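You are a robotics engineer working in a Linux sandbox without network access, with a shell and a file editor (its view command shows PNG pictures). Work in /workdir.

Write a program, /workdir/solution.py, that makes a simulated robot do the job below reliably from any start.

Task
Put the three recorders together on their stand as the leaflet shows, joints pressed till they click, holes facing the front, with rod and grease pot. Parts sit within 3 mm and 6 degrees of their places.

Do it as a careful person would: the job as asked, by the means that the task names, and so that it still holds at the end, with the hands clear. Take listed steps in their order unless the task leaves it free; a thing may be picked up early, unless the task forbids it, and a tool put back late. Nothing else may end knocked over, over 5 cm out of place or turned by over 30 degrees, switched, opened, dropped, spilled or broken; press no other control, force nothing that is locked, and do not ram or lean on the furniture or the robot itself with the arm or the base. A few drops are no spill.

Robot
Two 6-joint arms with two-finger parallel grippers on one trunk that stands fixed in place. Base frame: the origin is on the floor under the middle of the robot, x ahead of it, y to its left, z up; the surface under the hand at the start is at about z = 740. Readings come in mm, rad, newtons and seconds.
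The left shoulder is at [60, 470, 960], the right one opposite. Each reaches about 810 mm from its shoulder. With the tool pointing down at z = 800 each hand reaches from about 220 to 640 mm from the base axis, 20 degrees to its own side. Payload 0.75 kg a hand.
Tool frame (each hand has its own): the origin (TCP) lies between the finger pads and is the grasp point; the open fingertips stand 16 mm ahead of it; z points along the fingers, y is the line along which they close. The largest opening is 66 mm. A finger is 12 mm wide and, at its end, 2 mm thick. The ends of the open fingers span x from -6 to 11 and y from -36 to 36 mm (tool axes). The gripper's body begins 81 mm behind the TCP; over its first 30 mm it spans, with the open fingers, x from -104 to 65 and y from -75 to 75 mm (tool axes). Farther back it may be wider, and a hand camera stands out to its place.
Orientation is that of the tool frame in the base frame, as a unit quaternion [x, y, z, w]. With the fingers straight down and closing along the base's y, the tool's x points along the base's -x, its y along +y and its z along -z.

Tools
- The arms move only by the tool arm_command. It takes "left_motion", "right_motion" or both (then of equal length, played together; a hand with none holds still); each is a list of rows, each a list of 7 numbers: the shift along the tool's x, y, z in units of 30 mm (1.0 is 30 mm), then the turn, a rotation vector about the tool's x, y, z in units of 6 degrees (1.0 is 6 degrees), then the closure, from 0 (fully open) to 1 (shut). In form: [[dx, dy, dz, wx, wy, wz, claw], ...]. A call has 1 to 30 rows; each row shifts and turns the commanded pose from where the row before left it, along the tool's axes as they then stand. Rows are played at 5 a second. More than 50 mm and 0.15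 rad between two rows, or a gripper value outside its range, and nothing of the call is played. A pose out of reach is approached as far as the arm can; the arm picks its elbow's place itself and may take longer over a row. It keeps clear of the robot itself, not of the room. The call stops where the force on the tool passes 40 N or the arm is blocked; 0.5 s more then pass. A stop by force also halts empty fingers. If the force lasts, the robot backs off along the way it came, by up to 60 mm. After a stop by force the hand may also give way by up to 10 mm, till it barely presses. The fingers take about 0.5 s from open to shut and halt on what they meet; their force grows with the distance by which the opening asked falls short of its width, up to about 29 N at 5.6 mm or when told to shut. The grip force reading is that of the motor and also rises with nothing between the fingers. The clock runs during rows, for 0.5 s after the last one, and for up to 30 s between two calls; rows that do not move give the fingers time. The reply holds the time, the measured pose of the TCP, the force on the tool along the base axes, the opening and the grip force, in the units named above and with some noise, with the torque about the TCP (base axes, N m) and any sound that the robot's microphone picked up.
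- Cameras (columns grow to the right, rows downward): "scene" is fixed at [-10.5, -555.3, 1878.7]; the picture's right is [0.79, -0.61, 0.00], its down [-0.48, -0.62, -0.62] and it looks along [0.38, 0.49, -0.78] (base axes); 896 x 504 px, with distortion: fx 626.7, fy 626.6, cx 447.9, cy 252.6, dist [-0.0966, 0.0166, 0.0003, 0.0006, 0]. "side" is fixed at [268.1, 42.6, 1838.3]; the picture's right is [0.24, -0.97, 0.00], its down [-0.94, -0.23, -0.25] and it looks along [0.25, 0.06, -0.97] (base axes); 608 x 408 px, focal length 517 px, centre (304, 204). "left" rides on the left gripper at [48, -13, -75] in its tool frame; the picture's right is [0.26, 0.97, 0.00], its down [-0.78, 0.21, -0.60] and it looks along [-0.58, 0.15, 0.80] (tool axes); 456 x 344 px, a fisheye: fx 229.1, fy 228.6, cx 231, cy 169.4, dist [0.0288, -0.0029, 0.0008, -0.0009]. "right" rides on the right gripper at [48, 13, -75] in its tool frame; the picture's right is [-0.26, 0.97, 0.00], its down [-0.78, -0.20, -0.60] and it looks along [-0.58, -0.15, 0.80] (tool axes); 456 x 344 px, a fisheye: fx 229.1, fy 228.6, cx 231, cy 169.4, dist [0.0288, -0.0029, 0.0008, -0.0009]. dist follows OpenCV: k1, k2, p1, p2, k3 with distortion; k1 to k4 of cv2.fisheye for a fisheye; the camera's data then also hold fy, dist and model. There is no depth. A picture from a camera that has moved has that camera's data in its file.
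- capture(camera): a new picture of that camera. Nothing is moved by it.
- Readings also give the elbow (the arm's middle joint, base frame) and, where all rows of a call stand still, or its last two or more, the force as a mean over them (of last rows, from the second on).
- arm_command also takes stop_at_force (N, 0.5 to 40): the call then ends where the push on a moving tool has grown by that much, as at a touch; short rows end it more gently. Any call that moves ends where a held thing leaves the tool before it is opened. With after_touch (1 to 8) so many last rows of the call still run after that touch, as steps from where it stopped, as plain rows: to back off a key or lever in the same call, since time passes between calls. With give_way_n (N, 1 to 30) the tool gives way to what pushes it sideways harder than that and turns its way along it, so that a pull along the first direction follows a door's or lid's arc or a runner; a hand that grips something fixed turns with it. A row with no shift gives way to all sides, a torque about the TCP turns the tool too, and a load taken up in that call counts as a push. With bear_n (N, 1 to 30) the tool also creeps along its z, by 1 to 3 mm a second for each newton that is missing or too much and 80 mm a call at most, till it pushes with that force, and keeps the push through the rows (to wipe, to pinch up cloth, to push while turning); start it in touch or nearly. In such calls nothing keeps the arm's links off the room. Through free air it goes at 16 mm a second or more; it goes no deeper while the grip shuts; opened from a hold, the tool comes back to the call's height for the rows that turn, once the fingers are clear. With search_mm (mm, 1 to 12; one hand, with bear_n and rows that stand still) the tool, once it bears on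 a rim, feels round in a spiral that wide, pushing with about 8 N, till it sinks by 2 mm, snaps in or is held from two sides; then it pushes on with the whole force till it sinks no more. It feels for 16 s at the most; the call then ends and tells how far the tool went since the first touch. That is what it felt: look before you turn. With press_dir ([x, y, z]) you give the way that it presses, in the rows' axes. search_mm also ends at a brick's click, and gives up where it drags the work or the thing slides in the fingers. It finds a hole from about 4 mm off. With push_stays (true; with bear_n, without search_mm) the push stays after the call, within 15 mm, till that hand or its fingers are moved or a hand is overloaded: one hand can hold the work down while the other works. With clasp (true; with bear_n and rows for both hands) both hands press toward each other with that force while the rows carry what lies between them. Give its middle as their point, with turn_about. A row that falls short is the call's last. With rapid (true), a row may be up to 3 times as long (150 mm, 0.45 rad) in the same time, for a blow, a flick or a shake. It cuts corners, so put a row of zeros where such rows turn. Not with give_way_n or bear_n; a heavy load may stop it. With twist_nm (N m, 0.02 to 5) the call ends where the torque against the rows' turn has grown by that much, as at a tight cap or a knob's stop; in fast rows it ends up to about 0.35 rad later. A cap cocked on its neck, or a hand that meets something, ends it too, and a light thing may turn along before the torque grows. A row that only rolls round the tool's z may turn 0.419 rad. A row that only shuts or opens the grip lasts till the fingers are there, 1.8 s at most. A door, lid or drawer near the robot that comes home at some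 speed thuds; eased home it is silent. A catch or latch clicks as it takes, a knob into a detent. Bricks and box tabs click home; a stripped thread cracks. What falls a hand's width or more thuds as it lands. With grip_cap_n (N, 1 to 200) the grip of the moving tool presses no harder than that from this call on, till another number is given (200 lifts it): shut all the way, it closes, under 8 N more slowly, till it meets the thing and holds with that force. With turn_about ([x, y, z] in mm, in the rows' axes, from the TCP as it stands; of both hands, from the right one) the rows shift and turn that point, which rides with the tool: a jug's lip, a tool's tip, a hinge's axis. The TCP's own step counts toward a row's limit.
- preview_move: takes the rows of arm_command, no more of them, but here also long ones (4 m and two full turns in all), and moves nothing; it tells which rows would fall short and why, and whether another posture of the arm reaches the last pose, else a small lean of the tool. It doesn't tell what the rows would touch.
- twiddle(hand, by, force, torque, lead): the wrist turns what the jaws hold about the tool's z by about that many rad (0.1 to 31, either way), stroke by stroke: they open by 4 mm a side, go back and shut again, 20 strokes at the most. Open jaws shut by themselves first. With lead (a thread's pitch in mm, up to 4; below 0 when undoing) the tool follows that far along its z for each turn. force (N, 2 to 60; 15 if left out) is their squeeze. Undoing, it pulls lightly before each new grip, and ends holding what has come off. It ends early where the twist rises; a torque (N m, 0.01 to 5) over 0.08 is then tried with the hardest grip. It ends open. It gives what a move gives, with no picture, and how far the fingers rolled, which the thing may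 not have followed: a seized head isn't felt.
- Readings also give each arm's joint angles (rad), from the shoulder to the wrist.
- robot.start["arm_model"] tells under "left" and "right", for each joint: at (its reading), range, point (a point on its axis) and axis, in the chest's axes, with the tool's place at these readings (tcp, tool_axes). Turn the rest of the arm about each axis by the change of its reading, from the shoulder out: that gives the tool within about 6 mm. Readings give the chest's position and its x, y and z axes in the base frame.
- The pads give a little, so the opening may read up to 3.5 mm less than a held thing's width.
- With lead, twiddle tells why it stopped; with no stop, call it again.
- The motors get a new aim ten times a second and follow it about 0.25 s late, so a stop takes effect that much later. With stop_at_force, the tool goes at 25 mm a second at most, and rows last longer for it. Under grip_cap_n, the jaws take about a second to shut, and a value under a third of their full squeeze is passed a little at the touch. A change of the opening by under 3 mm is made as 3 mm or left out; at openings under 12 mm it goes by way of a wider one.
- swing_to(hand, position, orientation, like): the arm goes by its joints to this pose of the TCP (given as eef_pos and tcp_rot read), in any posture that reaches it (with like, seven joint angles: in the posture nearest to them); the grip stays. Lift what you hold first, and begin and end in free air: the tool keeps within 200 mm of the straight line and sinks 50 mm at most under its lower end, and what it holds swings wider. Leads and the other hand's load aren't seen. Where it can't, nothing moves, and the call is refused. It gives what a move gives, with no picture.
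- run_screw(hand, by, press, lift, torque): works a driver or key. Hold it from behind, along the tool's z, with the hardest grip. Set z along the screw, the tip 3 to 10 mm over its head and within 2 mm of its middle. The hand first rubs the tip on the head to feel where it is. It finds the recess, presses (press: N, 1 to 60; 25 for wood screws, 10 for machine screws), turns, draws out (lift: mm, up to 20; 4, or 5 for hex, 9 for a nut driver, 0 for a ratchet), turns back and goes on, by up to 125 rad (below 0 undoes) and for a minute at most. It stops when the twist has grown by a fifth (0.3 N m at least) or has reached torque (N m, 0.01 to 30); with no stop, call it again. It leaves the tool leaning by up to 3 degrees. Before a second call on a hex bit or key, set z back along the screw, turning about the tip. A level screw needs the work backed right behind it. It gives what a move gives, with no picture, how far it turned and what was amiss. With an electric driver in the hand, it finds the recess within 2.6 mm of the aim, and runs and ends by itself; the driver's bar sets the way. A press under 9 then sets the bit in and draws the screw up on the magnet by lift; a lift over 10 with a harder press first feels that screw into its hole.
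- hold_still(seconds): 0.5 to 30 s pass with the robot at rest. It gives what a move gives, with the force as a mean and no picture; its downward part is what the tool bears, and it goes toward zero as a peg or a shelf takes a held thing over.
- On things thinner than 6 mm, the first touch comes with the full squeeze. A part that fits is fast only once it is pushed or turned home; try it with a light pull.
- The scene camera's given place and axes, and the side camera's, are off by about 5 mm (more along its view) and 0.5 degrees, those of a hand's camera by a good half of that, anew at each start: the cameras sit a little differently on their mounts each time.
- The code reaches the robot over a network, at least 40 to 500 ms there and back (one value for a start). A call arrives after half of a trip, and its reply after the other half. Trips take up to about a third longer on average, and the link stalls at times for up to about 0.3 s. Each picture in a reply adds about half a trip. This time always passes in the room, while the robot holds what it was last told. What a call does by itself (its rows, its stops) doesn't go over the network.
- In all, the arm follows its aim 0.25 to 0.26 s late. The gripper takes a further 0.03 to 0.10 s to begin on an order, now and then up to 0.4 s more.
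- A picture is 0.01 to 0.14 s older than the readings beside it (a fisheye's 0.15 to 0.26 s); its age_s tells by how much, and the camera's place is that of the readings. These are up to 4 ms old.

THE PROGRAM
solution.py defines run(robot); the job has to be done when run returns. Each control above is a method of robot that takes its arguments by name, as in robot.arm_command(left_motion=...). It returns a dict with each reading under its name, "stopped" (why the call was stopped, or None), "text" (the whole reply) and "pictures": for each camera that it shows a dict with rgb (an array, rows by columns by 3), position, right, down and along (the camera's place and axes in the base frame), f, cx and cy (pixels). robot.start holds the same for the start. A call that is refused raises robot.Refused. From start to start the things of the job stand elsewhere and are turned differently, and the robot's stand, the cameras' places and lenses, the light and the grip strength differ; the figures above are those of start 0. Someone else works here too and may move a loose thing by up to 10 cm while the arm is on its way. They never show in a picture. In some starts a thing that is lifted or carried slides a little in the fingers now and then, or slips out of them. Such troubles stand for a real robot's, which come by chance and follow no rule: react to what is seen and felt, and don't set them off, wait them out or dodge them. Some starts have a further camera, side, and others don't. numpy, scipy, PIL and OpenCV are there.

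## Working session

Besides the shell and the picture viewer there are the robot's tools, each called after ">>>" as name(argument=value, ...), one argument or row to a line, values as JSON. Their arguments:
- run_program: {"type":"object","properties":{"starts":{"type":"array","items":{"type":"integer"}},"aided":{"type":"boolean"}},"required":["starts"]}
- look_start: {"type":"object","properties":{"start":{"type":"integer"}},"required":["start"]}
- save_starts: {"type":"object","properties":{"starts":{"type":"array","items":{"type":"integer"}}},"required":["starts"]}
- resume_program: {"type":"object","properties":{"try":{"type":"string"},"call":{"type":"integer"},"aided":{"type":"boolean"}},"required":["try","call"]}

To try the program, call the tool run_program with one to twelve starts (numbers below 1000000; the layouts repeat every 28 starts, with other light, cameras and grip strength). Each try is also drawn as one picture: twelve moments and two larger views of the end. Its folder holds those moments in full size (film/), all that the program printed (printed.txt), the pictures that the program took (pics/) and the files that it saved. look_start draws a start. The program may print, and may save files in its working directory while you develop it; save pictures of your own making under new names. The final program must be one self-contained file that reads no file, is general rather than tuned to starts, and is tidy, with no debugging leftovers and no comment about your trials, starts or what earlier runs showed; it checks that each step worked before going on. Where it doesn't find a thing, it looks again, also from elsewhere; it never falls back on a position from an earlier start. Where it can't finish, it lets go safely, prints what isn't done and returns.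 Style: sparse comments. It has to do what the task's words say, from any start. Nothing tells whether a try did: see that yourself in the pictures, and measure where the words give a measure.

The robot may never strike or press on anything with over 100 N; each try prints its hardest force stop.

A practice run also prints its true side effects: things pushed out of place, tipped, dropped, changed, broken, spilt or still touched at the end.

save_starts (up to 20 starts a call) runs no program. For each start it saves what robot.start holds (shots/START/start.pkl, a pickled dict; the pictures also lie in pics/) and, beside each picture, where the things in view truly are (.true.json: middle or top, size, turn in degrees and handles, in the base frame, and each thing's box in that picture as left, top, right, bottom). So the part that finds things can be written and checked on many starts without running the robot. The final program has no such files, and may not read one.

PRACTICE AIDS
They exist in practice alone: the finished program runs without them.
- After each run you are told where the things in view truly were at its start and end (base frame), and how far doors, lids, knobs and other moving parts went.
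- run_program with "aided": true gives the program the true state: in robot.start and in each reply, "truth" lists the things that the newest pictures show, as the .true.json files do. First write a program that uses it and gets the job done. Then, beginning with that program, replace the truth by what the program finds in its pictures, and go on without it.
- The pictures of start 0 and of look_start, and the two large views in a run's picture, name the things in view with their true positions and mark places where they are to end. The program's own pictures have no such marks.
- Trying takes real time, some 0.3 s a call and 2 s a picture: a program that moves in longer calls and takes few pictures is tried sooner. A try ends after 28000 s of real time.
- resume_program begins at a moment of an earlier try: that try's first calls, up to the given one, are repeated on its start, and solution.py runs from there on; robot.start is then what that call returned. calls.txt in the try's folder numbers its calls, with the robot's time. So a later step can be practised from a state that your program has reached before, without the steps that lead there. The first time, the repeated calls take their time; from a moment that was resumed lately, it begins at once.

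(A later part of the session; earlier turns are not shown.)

```bash
cd /workdir; cat src/g_room.py src/h_motion.py
```

```text
from f_find import *

# ---------------------------------------------------------------- clearance and paths

FAR = 40.0
WRIST_BEND = 0.16
UNSEEN = [box(*TABLE, (TABLE_Z, TABLE_Z + 90), "other")]
REACHES = np.array([600, 600, 500, 200, 220, 120.0])


def finger_balls(gap):
    return np.concatenate([(FINGER_BALLS + (0, gap / 2, 0, 0)) * (1, side, 1, 1) for side in (1, -1)])


def hand_balls(gap):
    return np.r_[finger_balls(gap), PALM_BALLS]


def load_balls(thing, held):
    """Balls that fill a turned thing which sits at held in the tool."""
    r = thing.radius
    z = np.linspace(0.6 * r, thing.length - 0.6 * r, int(thing.length / 12) + 1)
    return np.c_[apply(held, np.outer(z, EZ)), np.full(len(z), r)]


def clearance(T, balls, scene, floor=True):
    """Least distance (up to FAR) from the balls, placed at each pose of T, to the scene and the table."""
    points, radii = apply(T, balls[:, :3]), balls[:, 3]
    least = np.minimum(points[..., 2] - radii - TABLE_Z if floor else FAR, np.full(points.shape[:-1], FAR))
    for solids, S in scene:
        local = apply(inv(S), points)
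        corners = np.concatenate([s.corners for s in solids])
        outside = np.maximum(corners.min(0) - local, local - corners.max(0)).max(-1)
        near = np.nonzero(outside - radii < least)
        if len(near[0]):
            least[near] = np.minimum(least[near], np.min([s.distance(local[near]) for s in solids], 0) - radii[near[-1]])
    return least.min(-1)


class Room:
    """What one arm has to keep clear of."""

    def __init__(self, world, arm, gap=None, skip=(), alone=False, held=None):
        self.chain = arm.chain
        other, = [a for a in world.arms.values() if a is not arm]
        self.scene = [(t.solids, t.pose) for t in world.placed()
                      if t not in skip and not t.within(arm) and not (alone and t.within(other))]
        self.scene += [(PLATFORM, np.eye(4))] + [(TURRET, a.chain.base) for a in (arm, other)]
        if not alone:
            self.scene += other.scene()
        if not all(t.known for t in world.things.values()):
            self.scene.append((UNSEEN, np.eye(4)))
        self.balls = hand_balls(arm.gap if gap is None else gap)
        if held is None and arm.load is not None and arm.load not in skip:
            held = (arm.load, arm.load.local)
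        if held:
            self.balls = np.r_[self.balls, load_balls(*held)]

    def clear(self, q):
        """Clearance for each posture; -FAR where the arm can't take it."""
        found = np.full(q.shape[:-1], -FAR)
        ok = (self.chain.slack(q) > 0.04) & (q[..., 2] > 0.25) & (q[..., 2] < 2.85)
        if ok.any():
            _, fore, wrist, tool = self.chain.links(q[ok])
            own = clearance(inv(wrist) @ tool, PALM_BALLS[:-3], [([tube(24, -300, -45)], np.eye(4))], floor=False)
            least = np.minimum(clearance(tool, self.balls, self.scene), clearance(fore, FOREARM_BALLS, self.scene))
            found[ok] = np.where(own > 0, least, -FAR)
        return found

    def passable(self, a, b, ends, margin):
        """Whether the straight way between two postures is clear. Near the ends (posture, clearance) less will do."""
        q = np.linspace(a, b, int(np.abs(b - a) @ REACHES / 22) + 2)
        if min(abs(a[4]), abs(b[4])) < min(WRIST_BEND, *(abs(end[4]) for end, _ in ends)):
            return False
        if a[4] * b[4] < 0 and abs(b[4] - a[4]) < 0.4 * np.abs(b - a).max():
            return False
        need = np.min([np.minimum(margin, has - 2 + 0.004 * margin * (np.abs(q - end) @ REACHES)) for end, has in ends], 0)
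        return all((self.clear(q[k]) >= need[k]).all() for k in (slice(-1, None, -5), slice(None)))

    def ways_out(self, q, ends, margin):
        """A tree of postures that take the hand up, back or sideways from q."""
        tree, T = [(q, None)], self.chain.forward(q)
        for way in (EZ, -T[:3, 2], unit(EZ - T[:3, 2]), T[:3, 0], -T[:3, 0]):
            node = tree[0]
            for far in (25, 55, 95, 150):
                step = self.chain.nearest(moved(T, way * far), node[0])
                if not (np.abs(step - node[0]).max() < 0.6 and self.passable(node[0], step, ends, margin)):
                    break
                node = (step, node)
            if node is not tree[0]:
                tree.append(node)
        return tree

    def route(self, start, goal, rng, margin=22.0):
        """Postures that lead from start to goal (two trees grown till they meet, then short cuts), or None."""
        ends = [(q, self.clear(q[None])[0]) for q in (start, goal)]
        if self.passable(start, goal, ends, margin):
            return [start, goal]
        trees = [self.ways_out(q, ends, margin) for q in (start, goal)]
        tries = [node[0] for tree in trees for node in tree[1:]]
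        low, high = self.chain.limits.T
        for k in range(300):
            a, b = (tree[rng.integers(len(tree))][0] for tree in trees)
            centre = a + (b - a) * rng.beta(0.7, 0.7) - rng.random() * np.array((0, 0.4, 0.25, 0, 0, 0))
            q = np.clip(centre + rng.normal(size=6) * (0.3, 0.3, 0.3, 0.6, 0.6, 0.6) * rng.uniform(0.2, 0.9 + k / 200), low + 0.1, high - 0.1)
            q = tries.pop() if tries else q
            if self.clear(q[None])[0] < margin:
                continue
            links = []
            for tree in trees:
                near = sorted(tree, key=lambda node: np.abs(node[0] - q) @ REACHES)[:3]
                links.append(next((node for node in near if self.passable(node[0], q, ends, margin)), None))
                if links[-1] is not None:
                    tree.append((q, links[-1]))
            if all(link is not None for link in links):
                halves = [[], []]
                for half, node in zip(halves, (trees[0][-1], trees[1][-1][1])):
                    while node is not None:
                        half.append(node[0])
                        node = node[1]
                return self.shorten(halves[0][::-1] + halves[1], ends, margin)
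        return self.route(start, goal, rng, 12.0) if margin > 12 else None

    def shorten(self, path, ends, margin):
        k = 1
        while k < len(path) - 1:
            if self.passable(path[k - 1], path[k + 1], ends, margin):
                del path[k]
                continue
            for share in (0.5, 0.3):
                q = path[k] + share * ((path[k - 1] + path[k + 1]) / 2 - path[k])
                if all(self.passable(q, path[k + side], ends, margin) for side in (-1, 1)):
                    path[k] = q
            k += 1
        return path
from g_room import *

# ---------------------------------------------------------------- moving the arms

OPENING = 66.0
SAG = np.array([0, 0.12, 0.12, 0.5, 0.5, 0.5]) * DEG
FRICTION = np.array([0.12, 0.2, 0.1, 0.1, 0.1, 0.1]) * DEG
GIVE = np.array([0.3, 0.2, 0.22, 0.7, 0.7, 0.7]) * DEG


def trace(*words):
    with open("dev.txt", "a") as f:
        print("   ", *words, file=f)


class Trouble(Exception):
    """A step did not work."""


class NoWay(Trouble):
    """No clear way was found."""


def straight(A, B, step=4.0):
    """Poses along the straight way from A to B."""
    D = gap_between(A, B)
    n = int(max(np.linalg.norm(D[:3]), 150 * np.linalg.norm(D[3:])) / step) + 1
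    return np.array([A @ twist(D * k / n) for k in range(n + 1)])


def unloaded(arm, q):
    """The aim that holds the arm's own weight at q."""
    return q - SAG * arm.nominal.weight(q)


def friction(arm, q):
    """How far a joint's aim has to lead before the joint turns."""
    return FRICTION + 0.08 * DEG * np.abs(arm.nominal.weight(q))


class Driver:
    """Sends rows that allow for the arms' sag and friction, and keeps the world up to date."""

    def __init__(self, robot):
        self.robot = robot
        self.world = World(robot.start)
        self.rng = np.random.default_rng(0)
        self.reply, self.heard = robot.start, []

    def call(self, name, **arguments):
        try:
            self.reply = getattr(self.robot, name)(**arguments)
        except self.robot.Refused as refusal:
            raise Trouble(f"{name} was refused: {refusal}")
        self.world.note(self.reply)
        if self.reply.get("heard"):
            self.heard.append(self.reply["heard"])
            trace("heard", self.reply["heard"])
        if "out of reach" in self.reply["text"]:
            trace("SHORT", [l for l in self.reply["text"].split("\n") if "out of reach" in l])
        if self.reply.get("stopped"):
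            trace("STOPPED", self.reply["stopped"])
        return self.reply

    def check_grip(self, arm):
        thing = arm.load
        if thing is not None and arm.closure == 1 and arm.gap < 0.4 * arm.span:
            self.world.hand_on(thing, None)
            arm.load, thing.last, thing.local, thing.fallen = None, thing.middle, None, True
            raise Trouble(f"the {thing.name} slipped out of the {arm.name} hand")

    def capture(self, camera):
        return self.world.view(camera, self.robot.capture(camera=camera)["pictures"][camera])

    def conclude(self, arm, aim):
        """Take stock after a move. Returns why it was stopped, if it was."""
        stopped = self.reply["stopped"] or ("out of reach" if "out of reach" in self.reply["text"] else None)
        arm.lean = (arm.q if stopped else aim) - unloaded(arm, arm.q)
        for each in self.world.arms.values():
            self.check_grip(each)
        return stopped

    def send(self, arm, aims, **options):
        """One call that takes the motors' aim through aims."""
        poses = arm.nominal.forward(np.array([unloaded(arm, arm.q) + arm.lean, *aims]))
        rows = []
        for A, B in zip(poses, poses[1:]):
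            step = gap_between(A, B)
            n = int(max(np.linalg.norm(step[:3]) / 49, np.linalg.norm(step[3:]) / 0.147)) + 1
            way = [A @ twist(step * k / n) for k in range(n + 1)]
            rows += [[*(gap_between(a, b) / spread(30, 6)), arm.closure] for a, b in zip(way, way[1:])]
        self.call("arm_command", **{arm.name + "_motion": rows}, **options)
        return self.conclude(arm, aims[-1])

    def play(self, arm, postures, swing=False):
        """Move through free air, leaning on each joint's friction in the direction that it turns."""
        before, lean, aims = arm.q, arm.lean, []
        for a, b in zip([before, *postures], postures):
            limit = friction(arm, b)
            lean = np.clip(lean + limit * (b - a) / (0.06 * DEG), -limit, limit)
            aims.append(unloaded(arm, b) + lean)
        if swing:
            T, like = arm.nominal.forward(aims[-1]), np.insert(aims[-1], 2, 0)
            self.call("swing_to", hand=arm.name, position=list(T[:3, 3]), orientation=list(Rotation.from_matrix(T[:3, :3]).as_quat()), like=list(like))
            stopped = self.conclude(arm, aims[-1])
        else:
            stopped = self.send(arm, aims)
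        slid = ((arm.q - before) * lean > 0.2 * DEG * limit) & (not stopped)
        arm.lean = np.where(slid, lean, np.clip(arm.lean, -limit, limit))
        if len(postures) > 8 or swing:
            trace("END", "swing" if swing else "rows", arm.name, "%.1f" % np.linalg.norm((arm.nominal.forward(postures[-1]) - arm.read)[:3, 3]), *np.round((arm.q - postures[-1]) / DEG, 2), *np.round(arm.nominal.weight(arm.q) - arm.nominal.weight(before), 2))
        return stopped

    def bear(self, arm, T, more):
        """In contact: steer towards the pose T and push down by so many newtons more."""
        torque = arm.chain.jacobian(arm.q, arm.pose[:3, 3])[2] * more / 1000
        aim = unloaded(arm, arm.q) + arm.lean
        step = self.postures(arm, T[None])[1] - arm.q - GIVE * torque
        return self.send(arm, [aim + step / 2] + [aim + step] * 3)

    def relax(self, arm):
        aim = unloaded(arm, arm.q)
        self.send(arm, [aim + arm.lean * share for share in np.linspace(1, 0, int(np.abs(arm.lean).max() / DEG) + 3)[1:]])

    def follow(self, arm, path, pace=1.0):
        """Run along a chain of postures. Rows can't pass a straight wrist: that stretch is swung by the joints."""
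        path = np.concatenate([np.linspace(a, b, int(np.abs(b - a).max() / 0.03) + 2)[1:] for a, b in zip(path, path[1:])])
        bent = np.flatnonzero(np.abs(path[:, 4]) > WRIST_BEND - 0.03)
        cuts = [b for a, b in zip(bent, bent[1:]) if path[a, 4] * path[b, 4] < 0]
        for k, piece in enumerate(np.split(path, cuts)):
            if k < len(cuts):
                piece = piece[:np.flatnonzero(np.abs(piece[:, 4]) > WRIST_BEND - 0.03)[-1] + 1]
            stopped = k and self.play(arm, piece[:1], swing=True) or self.run_along(arm, piece, pace)
            if stopped:
                return stopped
        return None

    def run_along(self, arm, path, pace):
        """Play close postures as rows, easing in and out. pace 1 is about 170 mm a second."""
        path = np.r_[[arm.q], path]
        poses = arm.nominal.forward(path)
        steps = np.array([gap_between(A, B) for A, B in zip(poses, poses[1:])])
        effort = np.max([np.linalg.norm(steps[:, :3], axis=1) / 34, np.linalg.norm(steps[:, 3:], axis=1) / 0.11,
                         np.abs(np.diff(path, axis=0)).max(1) / 0.2], 0)
        way = np.r_[0, np.cumsum(effort + 1e-9)] / pace
        n = int(way[-1] + 2.5)
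        speed = np.minimum(np.minimum(np.arange(n) + 1, n - np.arange(n)), 2.5)
        times = np.cumsum(speed) / speed.sum() * way[-1]
        postures = np.array([np.interp(times, way, joint) for joint in path.T]).T
        for chunk in np.array_split(postures, (n - 1) // 27 + 1):
            stopped = self.play(arm, chunk)
            if stopped:
                return stopped
            if np.abs(arm.q - chunk[-1]).max() > 0.3:
                return "off the planned way"
        return None

    def postures(self, arm, poses):
        """Postures along poses, on from the present one; small errors of the model cancel."""
        poses = poses @ inv(arm.pose) @ arm.chain.forward(arm.q)
        path = [arm.q]
        for T in poses:
            path.append(arm.chain.nearest(T, path[-1]))
        if arm.chain.slack(np.array(path)).min() < 0 or np.abs(np.diff(path, axis=0)).max() > 0.8:
            raise Trouble(f"the {arm.name} hand can't follow a straight line there")
        return path

    def glide(self, arm, T, pace=0.5):
        return self.follow(arm, self.postures(arm, straight(arm.pose, T)), pace)

    def settle(self, arm, T, point=(0, 0, 0), within=0.7, tries=7):
        """Correct until point (in the tool) is where the tool pose T puts it."""
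        for k in range(tries + 1):
            off = np.linalg.norm(apply(arm.pose, point) - apply(T, point)) + 20 * np.linalg.norm(gap_between(arm.pose, T)[3:])
            if off < within + 0.25 * k or k == tries:
                return off
            if self.play(arm, self.postures(arm, straight(arm.pose, T, 12)[1:])[1:]):
                raise Trouble(f"the {arm.name} hand met something")

    def travel(self, arm, goal, path=None):
        """Go to a posture by a clear way."""
        for _ in range(3):
            path = path or Room(self.world, arm).route(arm.q, goal, self.rng)
            if path is None:
                break
            stopped, path = self.follow(arm, path), None
            if not stopped:
                return
            trace("travel", arm.name, stopped)
        raise NoWay(f"no clear way for the {arm.name} arm")

    def grip(self, arm, gap, **options):
        arm.closure = float(np.clip(1 - gap / OPENING, 0, 1))
        self.call("arm_command", **{arm.name + "_motion": [[0] * 6 + [arm.closure]] * 3}, **options)
```

```bash
cd /workdir; cat src/i_plan.py src/j_watch.py
```

```text
from h_motion import *

# ---------------------------------------------------------------- choosing grasps and viewpoints

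BACK_OFF = 45.0
PAD_X = 3.0


def short_of(value, enough, span):
    return np.maximum(enough - value, 0) / span


def girth(thing, height):
    """Width of a turned thing under a pad at this height."""
    return 2 * thing.solids[0].radius(height + np.linspace(-5, 5, 5)).max()


class Grasps:
    """Tool poses in a thing's own axes, each with a cost and the opening to approach it with."""

    def __init__(self, thing, spots=None):
        kind, L = thing.kind, thing.length
        across = (-45, -30, -15, 0, 15, 30, 45)
        if spots:
            holds = [(height, t, 0, cost + (t / 30) ** 2) for height, cost in spots for t in across]
        elif kind == "foot":
            holds = [(0.43 * L, t, 0, 0.0) for t in (-30, -15, 0, 15, 30, 45, 60)]
            holds += [(0.86 * L, t, 0, 1.0 - t / 150) for t in (0, 15, 30, 45, 60, 75, 90)]
        elif kind == "pot":
            holds = [(17.5, t, 10, 1.0 - t / 90) for t in (30, 38, 45, 52, 60, 68, 75, 82, 90)]
        else:
            spots = {"middle": np.arange(0.2, 0.81, 0.1), "head": (0.12, 0.36, 0.5, 0.6, 0.79), "rod": (0.5, 0.68, 0.82, 0.93)}[kind]
            best = {"middle": 0.5, "head": 0.45, "rod": 0.82}[kind]
            holds = [(s * L, t, 0, abs(s - best) * L / 40 + 2 * (s < 0.15) + (t / 40) ** 2) for s in spots for t in across]
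            if kind == "head":
                holds += [(0.5 * L, t, 5, 0.6 + (t / 40) ** 2) for t in across[1:-1]] + [(0.79 * L, t, 0, 3.0) for t in (65, 90)]
        found, first = [], 0.0
        if thing.fallen and abs(thing.pose[2, 2]) < 0.7:
            first = np.arctan2(thing.pose[2, 1], thing.pose[2, 0])
            holds += [(height, 0, back, cost + back / 4) for height, t, _, cost in holds if t == 30 for back in (7, 11.5)]
        for height, tilt, back, cost in holds:
            for around in first + np.arange(24) * 15 * DEG:
                out = heading(around) * np.cos(tilt * DEG) + EZ * np.sin(tilt * DEG)
                for side in (1, -1):
                    G = tool_pose(EZ * height, -out, side * np.cross(heading(around + np.pi / 2), out))
                    found.append((G @ shift(-PAD_X, 0, -back), cost, height, tilt))
        self.poses, self.cost, self.height, self.tilt = (np.array(column) for column in zip(*found))
        girths = [girth(thing, h) for h in set(self.height)]
        self.pinch, self.opening = min(girths) - 2, max(girths) + 13

    def any_way_round(self, cost):
        return np.broadcast_to(cost.reshape(-1, 24, 2).min(1, keepdims=True), (len(cost) // 48, 24, 2)).ravel()


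def rate(chain, stations):
    """Cost and postures for a hand that goes through stations [(poses, room, least clearance)] in straight lines."""
    q = np.array([chain.inverse(T) for T, _, _ in stations])
    bend, slack, elbow = np.abs(q[..., 4]).min(0), chain.slack(q).min(0), q[..., 2].min(0)
    ok = (slack > 0.1) & (bend > 0.22) & (elbow > 0.42) & (np.abs(np.diff(q, axis=0)).max((0, -1), initial=0) < 0.9)
    cost = np.where(ok, 3 * short_of(slack, 0.35, 0.25) + 2 * short_of(bend, 0.55, 0.3) + 3 * short_of(elbow, 1.0, 0.45)
                    + 4 * short_of(elbow, 0.6, 0.18) + 0.15 * np.abs(q[0, ..., 3]) + 0.05 * np.abs(q[0, ..., 5]), np.inf)
    tight = np.zeros(cost.shape)
    for postures, (_, room, least) in zip(q, stations):
        ok = np.isfinite(tight + cost)
        spare = room.clear(postures[ok]) - least
        tight[ok] = np.maximum(tight[ok], np.where(spare < -2.5, np.inf, 4 * short_of(spare, 8, 8) ** 2 + short_of(spare, 2, 0.7)))
    cost = cost + tight
    pick = cost.argmin(0)
    return cost.min(0), q[:, pick, np.arange(len(pick))]


def berths(world, arm, thing, place, grasps, rise=45, G=None):
    """Rate a thing's grasps (or the tool poses G) at place. The stations are: backed off, open, shut, and raised with it."""
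    G = grasps.poses if G is None else G
    T = place @ G
    shut, ajar, wide = (Room(world, arm, gap, skip=[thing], alone=True) for gap in (grasps.pinch, grasps.opening, OPENING))
    cost, q = rate(arm.chain, [(T @ shift(z=-BACK_OFF), wide, 4), (T, ajar, 1), (T, shut, 0.5), (moved(T, EZ * rise), shut, 5)])
    own = clearance(G, PALM_BALLS, [(thing.solids, np.eye(4))], floor=False)
    return np.where(own > 6, cost, np.inf), q


def apart(first, second, opening):
    """Clearance between two hands that hold one thing by these grasps, while either comes or goes."""
    balls = hand_balls(opening)
    hand = [(solids, shift(y=side * (opening / 2 + d))) for side, solids in FINGERS.items() for d in (0, -8)] + [(PALM, np.eye(4))]
    least = clearance(inv(first) @ second, balls, hand, floor=False)
    for a, b in ((first, second), (second, first)):
        for back in (15, BACK_OFF):
            ok = least > 0
            least[ok] = np.minimum(least[ok], clearance((inv(a) @ b)[ok] @ shift(z=-back), balls, hand, floor=False))
    return least


def crowding(first, second, opening):
    spare = apart(first, second, opening)
    return np.where(spare > 1, 5 * short_of(spare, 10, 8) ** 2, np.inf)


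def meeting(world, thing, grasps, rng):
    """Where two hands (poses in its axes, by name) can both get at thing: the cost, and their postures there and backed off."""
    left, right = grasps["left"], grasps["right"]
    across = unit(right[:3, 2] - left[:3, 2])
    frame = tool_pose((left[:3, 3] + right[:3, 3]) / 2, right[:3, 2] + left[:3, 2] + 1e-3 * left[:3, 0], across)
    frame = frame @ inv(tool_pose((0, 0, 0), EX, EY))
    n = 700
    where = rng.uniform((300, -90, 900), (520, 130, 1180), (n, 3))
    pitch = np.where(rng.random(n) < 0.7, rng.normal(0.7, 0.6, n), rng.uniform(-np.pi, np.pi, n))
    place = pose(spin(2, rng.normal(0, 0.3, n)) @ spin(0, rng.normal(0, 0.3, n)) @ spin(1, pitch), where) @ inv(frame)
    cost, postures = (where[:, 2] - 900) / 120, {}
    for hand, arm in world.arms.items():
        T = place @ grasps[hand]
        room = Room(world, arm, OPENING, skip=[thing], alone=True, held=(thing, inv(grasps[hand])))
        extra, postures[hand] = rate(arm.chain, [(T, room, 25), (T @ shift(z=-BACK_OFF - 10), room, 22)])
        cost = cost + extra
    for k in np.argsort(cost)[:10]:
        if np.isfinite(cost[k]):
            _, fore, _, _ = world.arms["left"].chain.links(postures["left"][0, k])
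            if clearance(fore[None], FOREARM_BALLS, world.arms["right"].scene(postures["right"][0, k]))[0] > 20:
                return cost[k], {hand: q[:, k] for hand, q in postures.items()}
    return np.inf, None


def viewpoints(world, arm, point, distances, elevations, least, rng, n=900, azimuths=(-np.pi, np.pi), above=(14, 14), aside=0):
    """Postures from which the arm's camera sees point so many degrees above and aside of the picture's middle.
    Returns their costs, the postures and the camera's poses."""
    rise = rng.uniform(*elevations, n) * DEG
    distance = rng.uniform(*distances, n)
    facing = spin(2, rng.uniform(*azimuths, n)) @ spin(1, -np.pi / 2 - rise) @ spin(2, rng.uniform(-np.pi, np.pi, n))
    C = pose(facing, point - facing[:, :, 2] * distance[:, None]) @ turn(0, -rng.uniform(*above, n) * DEG)
    C = C @ turn(1, rng.uniform(-aside, aside, n) * DEG)
    room = Room(world, arm, OPENING if arm.load is None else None, alone=all(a.load is None for a in world.arms.values()))
    cost, q = rate(arm.chain, [(C @ inv(world.cameras[arm.name].local), room, least)])
    ok = np.isfinite(cost)
    return cost[ok], q[0, ok], C[ok]


def in_sight(world, arm, q, points, slack):
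    """Which of the points nothing hides from the arm's camera at posture q, short of slack before them."""
    eye = apply(arm.chain.forward(q), world.cameras[arm.name].local[:3, 3])
    scene = [(t.solids, t.pose) for t in world.placed() if not t.within(arm)] + arm.scene(q)[:2]
    scene += [part for other in world.arms.values() if other is not arm and other.load for part in other.scene()]
    return cast(scene, eye, unit(points - eye))[0] > np.linalg.norm(points - eye, axis=1) - slack


def mark_points(thing, roll):
    """Six points round each of a joint's marks, if it is turned by roll."""
    heights, halves, _ = zip(*marks(thing.colour, thing.kind))
    wide, tall = (0.5, 1.0) if thing.kind == "head" else (0.4, 1.8)
    rims = [np.add(heights, np.multiply(halves, side)) for side in (-tall, tall)]
    return np.concatenate([np.outer(thing.solids[0].radius(z), heading(roll + a - np.pi / 2)) + np.outer(z, EZ)
                           for a in (-wide, 0, wide) for z in rims])


def hidden(world, arm, thing, G):
    """For grasps of a head: whether the hand hides its window both from its own camera and from the front."""
    (z, half, _), = marks(thing.colour, "head")
    C, r = world.cameras[arm.name].local, girth(thing, z) / 2
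    fingers = [(solids, shift(y=side * (r - 1.5))) for side, solids in FINGERS.items()]
    sight = apply(inv(G), mark_points(thing, 0)) - C[:3, 3]
    far, rays = np.linalg.norm(sight, axis=-1), unit(sight)
    seen = (cast(fingers, C[:3, 3], rays.reshape(-1, 3))[0].reshape(far.shape) > far - 2) & (rays @ C[:3, 1] > -0.58)
    x, y, _ = apply(G, C[:3, 3]).T
    ahead = np.array([(0, -r - 12, z, half), (0, -r - 25, z, half + 6), (0, -65, z, 20), (0, -110, z, 55)])
    return ~(seen.all(1) & (np.abs(np.arctan2(x, -y)) < 0.5)) & (clearance(inv(G), ahead, fingers + [(PALM, np.eye(4))], floor=False) < 0)


def turnings(world, arm, parts, part, grasps, by):
    """Rate the grasps by which the arm can turn part, and with it all parts, about its axis."""
    shut, ajar, wide = (Room(world, arm, gap, skip=parts, alone=True) for gap in (grasps.pinch, grasps.opening, OPENING))
    T = [part.pose @ turn(2, a) @ grasps.poses for a in np.linspace(0, by, int(abs(by) / 0.4) + 2)]
    back = shift(z=-BACK_OFF)
    cost, q = rate(arm.chain, [(T[0] @ back, wide, 4), (T[0], ajar, 2), *[(each, shut, 2) for each in T],
                               (T[-1], ajar, 2), (T[-1] @ back, wide, 4)])
    own = clearance(T[0], PALM_BALLS, [(t.solids, t.pose) for t in parts], floor=False)
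    beside = clearance(T[0], finger_balls(grasps.opening), [(t.solids, t.pose) for t in parts if t is not part], floor=False)
    return np.where((own > 6) & (beside > 2), cost + grasps.cost, np.inf), q[0]
from i_plan import *

# ---------------------------------------------------------------- looking

BOARDS = ("leaflet", "long rest", "short rest", "stand")
LYING = pose(spin(0, -np.pi / 2))
ANY_ROLL = np.full(len(ROLLS), 1 / len(ROLLS))
SPOTS = ((480, 500), (480, -300), (480, 100), (380, 330), (380, -130), (620, 480), (620, -280), (400, 650), (400, -470), (650, 100))


def reading_distance(thing):
    return 125 if thing.kind == "head" else 125 * SCALES[thing.colour][0] + 25


class Watch(Driver):
    """Finds the things and keeps track of them."""

    def __init__(self, robot):
        super().__init__(robot)
        self.things, self.arms = self.world.things, self.world.arms
        self.stand = self.things["stand"]
        self.fixed = sorted(set(self.world.cameras) - set(HANDS))
        self.view = None

    def other(self, arm):
        return next(a for a in self.arms.values() if a is not arm)

    def free_arms(self):
        return [arm for arm in self.arms.values() if arm.load is None]

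    def built(self, colour):
        return [thing for thing in self.things.values() if thing.colour == colour and thing.within(self.stand)]

    def missing(self):
        return [t for t in sorted(self.things.values(), key=lambda t: -t.reach) if t.local is None]

    def park(self, arm):
        side = np.sign(arm.chain.base[1, 3])
        goal = arm.nominal.inverse(tool_pose((190, side * 250, 1090), -EZ, -heading(-side * 0.9)))[0]
        if np.abs(arm.q - goal).max() > 0.15:
            self.travel(arm, goal)

    def go(self, arm, goal):
        """Travel, after getting the other arm out of the way if need be."""
        other, path = self.other(arm), None
        if other.load is None:
            direct = np.linspace(arm.q, goal, 12)
            if (Room(self.world, arm).clear(direct) < np.minimum(30, Room(self.world, arm, alone=True).clear(direct)))[1:].any():
                self.park(other)
            path = Room(self.world, arm).route(arm.q, goal, self.rng)
            if path is None:
                self.park(other)
        self.travel(arm, goal, path)

    def peek(self, views):
        """Look from the first of these (arm, posture) that there is a way to. Returns its arm."""
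        for arm, q in views[:3]:
            try:
                self.go(arm, q)
            except NoWay:
                continue
            self.look(arm.name)
            return arm
        return None

    def candidates(self, survey, area):
        """Likely poses of a thing on the table, each with its score and doubt."""
        thing, found = survey.thing, []
        yaws = np.arange(-120, -59, 10) if thing.name == "leaflet" else np.arange(0, 360, 15)
        ways = [(np.eye(4), yaws if thing.name in BOARDS else [0], spread((6, 6, 0.05), (0.02, 0.02, 3)))] if thing.stands else []
        if thing.fallen:
            ways += [(shift(0, -thing.length / 2, z) @ LYING, yaws, spread((6, 6, 2), (8, 0.1, 5))) for z in (0.9 * thing.radius, CRADLE_Z)]
        for resting, yaws, doubt in ways:
            A = adjoint(inv(resting))
            for score, (x, y, yaw) in survey.search(resting, np.array(yaws) * DEG, area):
                T = flat(x, y, TABLE_Z, yaw) @ resting
                raised = np.r_[unit(apply(inv(T), survey.eye) - thing.centre), 0, 0, 0] * 12 * thing.fallen
                found.append((score, T, A @ np.diag(doubt ** 2) @ A.T + np.outer(raised, raised)))
        found.sort(key=lambda f: -f[0])
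        return [f for f in found[:3] if f[0] > max(0.15, found[0][0] - 0.15)]

    def locate(self, view, thing, area=None):
        """Search a picture for a thing on the table, and put it there if its edges bear that out."""
        world, survey = self.world, Survey(self.world, view, thing)
        area = area or (((720, 960), (-150, 450)) if thing.name == "leaflet" else ((270, 800), (-540, 740)))
        found = self.candidates(survey, area)
        if found and thing.local is None:
            thing.last = found[0][1][:3, 3]
        if view.camera in self.fixed and thing.name not in BOARDS and not thing.known:
            trace("hint", view.camera, thing.name, [(round(f[0], 2), f[1][:2, 3]) for f in found])
            return False
        if thing is self.stand:
            found = [(score, T @ turn(2, a), doubt) for score, T, doubt in found[:2] for a in (0, np.pi)]
        before = thing.parent, thing.local, world.P.copy()
        rating, least = (survey.rating(thing.pose), np.prod(world.rehearse(view, thing))) if thing.known else (-1, 0)
        best = None
        for score, T, doubt in found:
            world.put(thing, None, T, doubt)
            count, share = world.rehearse(view, thing)
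< truncated 155 characters >, least))
            enough = 0.7 if thing.name == "leaflet" else 0.9
            if score > rating + 0.15 and score + share > enough and share >= 0.35 and count >= 12 and count * share > least:
                best, least = (T, doubt), count * share
        thing.parent, thing.local, world.P = before
        if best is None:
            return False
        world.put(thing, None, *best)
        world.fit(view, {t for t in world.placed() if t.within(thing)})
        thing.doubted = False
        if thing.colour in SCALES:
            thing.belief = ANY_ROLL
        return True

    def face_round(self, view):
        """The stand's board looks the same from both ends: let its pegs decide."""
        borne = []
        for _ in range(2):
            self.stand.local = self.stand.local @ turn(2, np.pi)
            borne.append(self.world.rehearse(view, self.stand))
        if np.prod(borne[0]) > np.prod(borne[1]) + 6 and borne[0][1] > 0.5:
            trace("FLIP", borne)
            self.world.put(self.stand, None, self.stand.local @ turn(2, np.pi), spread((4, 4, 0.05), (0.02, 0.02, 2)))
            self.world.fit(view, {self.stand})

    def look(self, camera):
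        """Take a picture and learn from it."""
        self.view = view = self.capture(camera)
        held = {arm.load: arm.load.local for arm in self.arms.values() if arm.load is not None}
        report = self.world.fit(view)
        for thing, (count, share) in list(report.items()):
            if share >= 0.35 and count >= 25:
                thing.doubted = False
            elif count >= 25 and thing.known and thing.name != "leaflet" and (thing is self.stand or not thing.within(self.stand)):
                report[thing] = self.refit(view, thing)
                if report[thing][1] < 0.35 and not any(thing.within(arm) for arm in self.arms.values()):
                    self.recheck(view, thing, share)
        for thing, before in held.items():
            slide = np.abs(gap_between(inv(before), inv(thing.local)) / spread(1, 1)).max()
            self.world.loosen(thing, spread(0, (0, 0, 0.5 * max(slide - 2.5, 0))))
        for thing, (count, share) in report.items():
            if share >= 0.35 and count >= 12 and thing.known and camera in HANDS and thing.colour in SCALES:
                self.read_marks(view, thing)

    def refit(self, view, thing):
        """A thing's edges weren't found: see whether it has slid a little."""
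        before = self.world.P.copy()
        if thing.parent in self.arms.values():
            self.unsettle(thing, 5)
        else:
            self.world.loosen(thing, spread((2.5, 2.5, 0), (0, 0, 1)) if thing.pose[2, 2] > 0.9 else spread((0.7, 0.7, 3), 0.5))
        count, share = self.world.fit(view, {thing}, 0.55).get(thing, (0, 0))
        if share < 0.55:
            self.world.P = before
        return count, share * (share >= 0.55)

    def recheck(self, view, thing, share):
        """A loose thing's edges weren't found nearby either: see whether it has been moved."""
        rating = Survey(self.world, view, thing).rating(thing.pose)
        trace("recheck", thing.name, round(rating, 2))
        x, y, _ = thing.middle
        if thing.parent is None and rating < 0.35:
            thing.doubted |= rating < 0.1 and share < 0.22
            self.locate(view, thing, ((x - 125, x + 125), (y - 125, y + 125)))
        elif rating < -0.3 and not thing.parent.doubted:
            thing.doubted = True

    def unsettle(self, thing, by, roll=2.0):
        """Allow for a held thing having slid in the fingers."""
        A = adjoint(inv(thing.local))
        self.world.loosen(thing, A @ np.diag((by * spread((1.0, 0.2, 1.0), (0.4, 1.2, 0.4))) ** 2) @ A.T)
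        self.world.loosen(thing, spread(0, (0, 0, roll * by)))

    def read_marks(self, view, thing):
        """Learn from a joint's holes which way it faces. thing.belief holds the odds until they are first found."""
        camera = self.world.cameras[view.camera]
        likeness, pixels = match_marks(view, camera.pose, self.world.scene(view.camera), thing)
        evidence = np.clip(25 * (likeness - 0.5), -3 * np.minimum(pixels / 180, 1) ** 2, 12) * np.minimum(pixels / 100, 1)
        if thing.belief is None and thing.within(self.stand) and evidence[np.abs(ROLLS) < 25 * DEG].max() < -1:
            thing.misses += 1
            trace("MISS", thing.name, thing.misses)
            if thing.misses > 1 and len(self.built(thing.colour)) == 1:
                thing.belief = ANY_ROLL
            elif thing.misses > 1 and thing.kind != "foot":
                self.world.loosen(self.things[thing.colour + " foot"], spread(0, (0, 0, 20)))
        if thing.belief is None:
            width = np.sqrt(self.world.doubt(thing, camera, thing.pose)[5, 5]) + 1.5 * DEG
            odds = np.exp(evidence) * (np.exp(-0.5 * (ROLLS / width) ** 2) + 0.03 * np.exp(-np.abs(ROLLS) / (6 * DEG)))
        else:
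            odds = thing.belief = thing.belief * np.exp(evidence) / (thing.belief @ np.exp(evidence))
        around = (odds.argmax() + np.arange(-3, 4)) % len(ROLLS)
        k = around[likeness[around].argmax()]
        beside = [k - 1, k, (k + 1) % len(ROLLS)]
        a, b, c = likeness[beside]
        if thing.name == getattr(self, "focus", None):
            trace("marks", thing.name, "px %.0f/%.0f at %.0f like %.2f odds %.2f" % (pixels[k], pixels.max(), ROLLS[k] / DEG, b, odds[around].sum() / odds.sum()))
        if evidence[k] < 3 or odds[around].sum() < 0.95 * odds.sum() or pixels[beside].min() < 0.5 * pixels[k] or b < max(a, c):
            return
        roll = ROLLS[k] + (a - c) / (a - 2 * b + c - 1e-9) * DEG
        if thing.belief is not None:
            self.world.reframe(thing, roll)
            self.world.loosen(thing, spread(0, (0, 0, 10)))
            thing.belief, roll = None, 0.0
        thing.misses = 0
        x, y, _ = apply(inv(thing.pose), camera.pose[:3, 3])
        variance = 0.5 + 225 / pixels[k]
        if thing.kind == "head":
            variance += 400 / pixels[k] + (np.arctan2(x, -y) / (20 * DEG)) ** 2 + (10 * max(0.9 - b, 0)) ** 2
        self.world.learn_roll(thing, camera, roll, np.sqrt(variance) * DEG)

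    def sights(self, thing, belief, scope):
        """Close views of an upright joint, best first, given the odds of its rolls: (gain, arm, posture, roll that faces it)."""
        near, views = reading_distance(thing), []
        sides = yaw_of(thing.pose) - np.pi / 2 + np.array((-scope, scope))
        for arm in self.free_arms():
            point = apply(thing.pose, EZ * self.rng.choice([z for z, _, _ in marks(thing.colour, thing.kind)[-3:]]))
            cost, q, C = viewpoints(self.world, arm, point, (0.75 * near, 1.55 * near), (0, 50), 12, self.rng, 6000, sides, (-15, 30), 42)
            x, y, z = apply(inv(thing.pose), C[:, :3, 3] - point + thing.pose[:3, 3]).T
            side, distance = np.arctan2(x, -y), np.linalg.norm((x, y, z), axis=0)
            covered = belief / (1 + (wrap(ROLLS - side[:, None]) / ((28 if thing.kind == "head" else 36) * DEG)) ** 4)
            sharp = np.minimum(near / distance, 1.15) ** 2 * np.hypot(x, y) / distance / (1 + 0.03 * cost + 0.03 * np.abs(q - arm.q).max(1))
            for k in np.argsort(-covered.sum(1) * sharp)[:40]:
                roll = side[k] + covered[k] @ wrap(ROLLS - side[k]) / covered[k].sum()
                shown = in_sight(self.world, arm, q[k], apply(thing.pose, mark_points(thing, roll)), 5).reshape(6, -1).all(0).mean()
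                views.append((covered[k].sum() * sharp[k] * np.sqrt(shown), arm, q[k], side[k]))
        return sorted(views, key=lambda view: -view[0])

    def face(self, thing):
        """Look closely at the side of an upright joint where its holes most likely are. False if no such view is to be had."""
        views = self.sights(thing, np.abs(ROLLS) < DEG, 0.9) if thing.belief is None else self.sights(thing, thing.belief, np.pi)
        trace("face", thing.name, "held" if thing.parent in self.arms.values() else "stand" if thing.within(self.stand) else "table", *[("%.2f" % v[0], v[1].name) for v in views[:1]])
        least = 0.07 if thing.belief is not None else 0.35 if thing.parent in self.arms.values() or thing.kind == "foot" else 0.12
        self.focus = thing.name
        arm = self.peek([(arm, q) for gain, arm, q, _ in views if gain > least])
        self.focus = None
        return arm is not None

    def show(self, thing):
        """Hold a joint up to the other hand's camera, in free air, to see which way it faces."""
        holder, n = thing.parent, 500
        arm, held = self.other(holder), inv(thing.local)
        scene = [(solids, inv(thing.pose) @ T) for solids, T in holder.scene()[:3]] + [(thing.solids, np.eye(4))]
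        for _ in range(4):
            points = mark_points(thing, 0)
            side, rise, around, distance = self.rng.uniform((-0.8, -0.8, -np.pi, 0.8), (0.8, 0.8, np.pi, 1.4), (n, 4)).T
            facing = spin(2, side - np.pi / 2) @ spin(1, -np.pi / 2 - rise) @ spin(2, around)
            eyes = points[:, 2].mean() * EZ - facing[:, :, 2] * distance[:, None] * reading_distance(thing)
            G = pose(facing, eyes) @ turn(0, -12 * DEG) @ inv(self.world.cameras[arm.name].local)
            gain = (clearance(G, hand_balls(OPENING), scene, floor=False) > 15) * np.cos(side) * np.cos(rise) / distance ** 2
            for k in np.flatnonzero(gain):
                gain[k] *= (cast(scene, eyes[k], unit(points - eyes[k]))[0] > np.linalg.norm(points - eyes[k], axis=1) - 5).reshape(6, -1).all(0).mean()
            for k in np.argsort(-gain)[:8]:
                q = meeting(self.world, thing, {holder.name: held, arm.name: G[k]}, self.rng)[1] if gain[k] else None
                if q:
                    trace("show", thing.name, "%.2f" % gain[k], np.round([side[k] / DEG, rise[k] / DEG]))
                    self.go(holder, q[holder.name][0])
                    self.go(arm, q[arm.name][0])
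                    self.unsettle(thing, 0.7)
                    self.look(holder.name)
                    self.focus = thing.name
                    self.look(arm.name)
                    self.focus = None
                    break
            self.gauge(thing, 1.4 * DEG)
            if self.roll_doubt(thing) < 1.7 * DEG:
                break

    def roll_doubt(self, thing):
        return np.inf if thing.belief is not None else np.sqrt(self.world.doubt(thing, self.stand, thing.pose)[5, 5])

    def gauge(self, thing, within):
        """Look until it is known which way a joint faces; failing that, take the likeliest way."""
        for k in range(7):
            if not thing.known or self.roll_doubt(thing) < within or k >= 3 and thing.belief is None or not self.face(thing):
                break
        if thing.known and thing.belief is not None:
            k = np.argmax(1 / (1 + (wrap(ROLLS - ROLLS[:, None]) / (40 * DEG)) ** 2) @ thing.belief)
            self.world.reframe(thing, ROLLS[k])
            thing.belief = np.roll(thing.belief, len(ROLLS) // 2 - k)

    def scan(self, things):
        for thing in things:
            if thing.local is None:
                self.locate(self.view, thing)

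    def overlook(self, point):
        """Look down on a point of the table with a hand's camera. Returns whether that could be done."""
        for arm in sorted(self.arms.values(), key=lambda a: np.linalg.norm(a.chain.base[:3, 3] - point) + 1e3 * (a.load is not None)):
            cost, q, _ = viewpoints(self.world, arm, np.r_[point[:2], TABLE_Z], (250, 380), (45, 88), 32, self.rng, 600, above=(14, 22))
            if self.peek([(arm, q[k]) for k in np.argsort(cost + 0.4 * np.abs(q - arm.q).max(1) + self.rng.uniform(0, 1, len(q)))]):
                return True
        return False

    def find(self, things):
        """Look for things until all are found: where a picture last hinted at them, and all over the table."""
        for k, spot in enumerate(SPOTS * 2):
            lost = [t for t in things if t.local is None]
            if not lost:
                return
            if k % len(SPOTS) == 0 and any(t.last is None or k for t in lost):
                for camera in self.fixed:
                    self.look(camera)
                    self.scan(lost)
            for thing in lost:
                if thing.local is None and thing.last is not None:
                    hint, thing.last = thing.last, None
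                    if self.overlook(hint):
                        self.scan(lost)
            if any(t.local is None for t in lost) and self.overlook(np.r_[spot, TABLE_Z]):
                self.scan(lost)
        lost = [t.name for t in things if t.local is None]
        if lost:
            raise Trouble("not found: " + ", ".join(lost))

    def review(self):
        """Make sure of every thing that is missing or that a picture has cast doubt on."""
        for thing in sorted(self.world.placed(), key=lambda t: -t.reach):
            for _ in range(2):
                if thing.doubted and thing.known:
                    self.overlook(thing.middle)
            if thing.doubted and thing.known:
                trace("LOST", thing.name)
                thing.last, thing.fallen = thing.middle, thing.name not in BOARDS
                thing.parent, thing.local, thing.doubted = None, None, False
        self.find(self.missing())

    def calibrate(self, arm, boards, distances, elevations):
        """Look at the boards from the postures that tell most about the arm's errors."""
        world, camera = self.world, self.world.cameras[arm.name]
        for thing in boards:
            cost, q, C = viewpoints(world, arm, thing.middle, distances, elevations, 32, self.rng, 400)
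            gain = []
            for posture, eye in zip(q, C):
                J = np.zeros((6, world.n))
                J[:, arm.at.start:arm.at.start + 12] = np.c_[arm.chain.jacobian(posture, np.zeros(3)), adjoint(arm.chain.base)]
                J[:, camera.at] = adjoint(eye)
                A = adjoint(pose(p=-thing.middle)) @ (J - thing.jacobian(world.n)) / spread(0.5, 0.15)[:, None]
                gain.append(np.linalg.slogdet(np.eye(6) + A @ world.P @ A.T)[1])
            if self.peek([(arm, q[k]) for k in np.argsort(cost - gain + 0.4 * np.abs(q - arm.q).max(1))]) and thing is self.stand:
                self.face_round(self.view)

    def survey(self):
        for arm in self.arms.values():
            self.park(arm)
        for camera in self.fixed:
            self.look(camera)
            self.scan(self.missing())
        self.find([self.things[name] for name in BOARDS])
        rests = {arm: self.things["short rest" if hand == "left" else "long rest"] for hand, arm in self.arms.items()}
        for arm, rest in rests.items():
            self.calibrate(arm, [rest, self.stand], (270, 330), (55, 88))
        self.review()
        for arm, rest in rests.items():
            self.calibrate(arm, [rest, self.stand, self.stand], (180, 260), (35, 88))
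```

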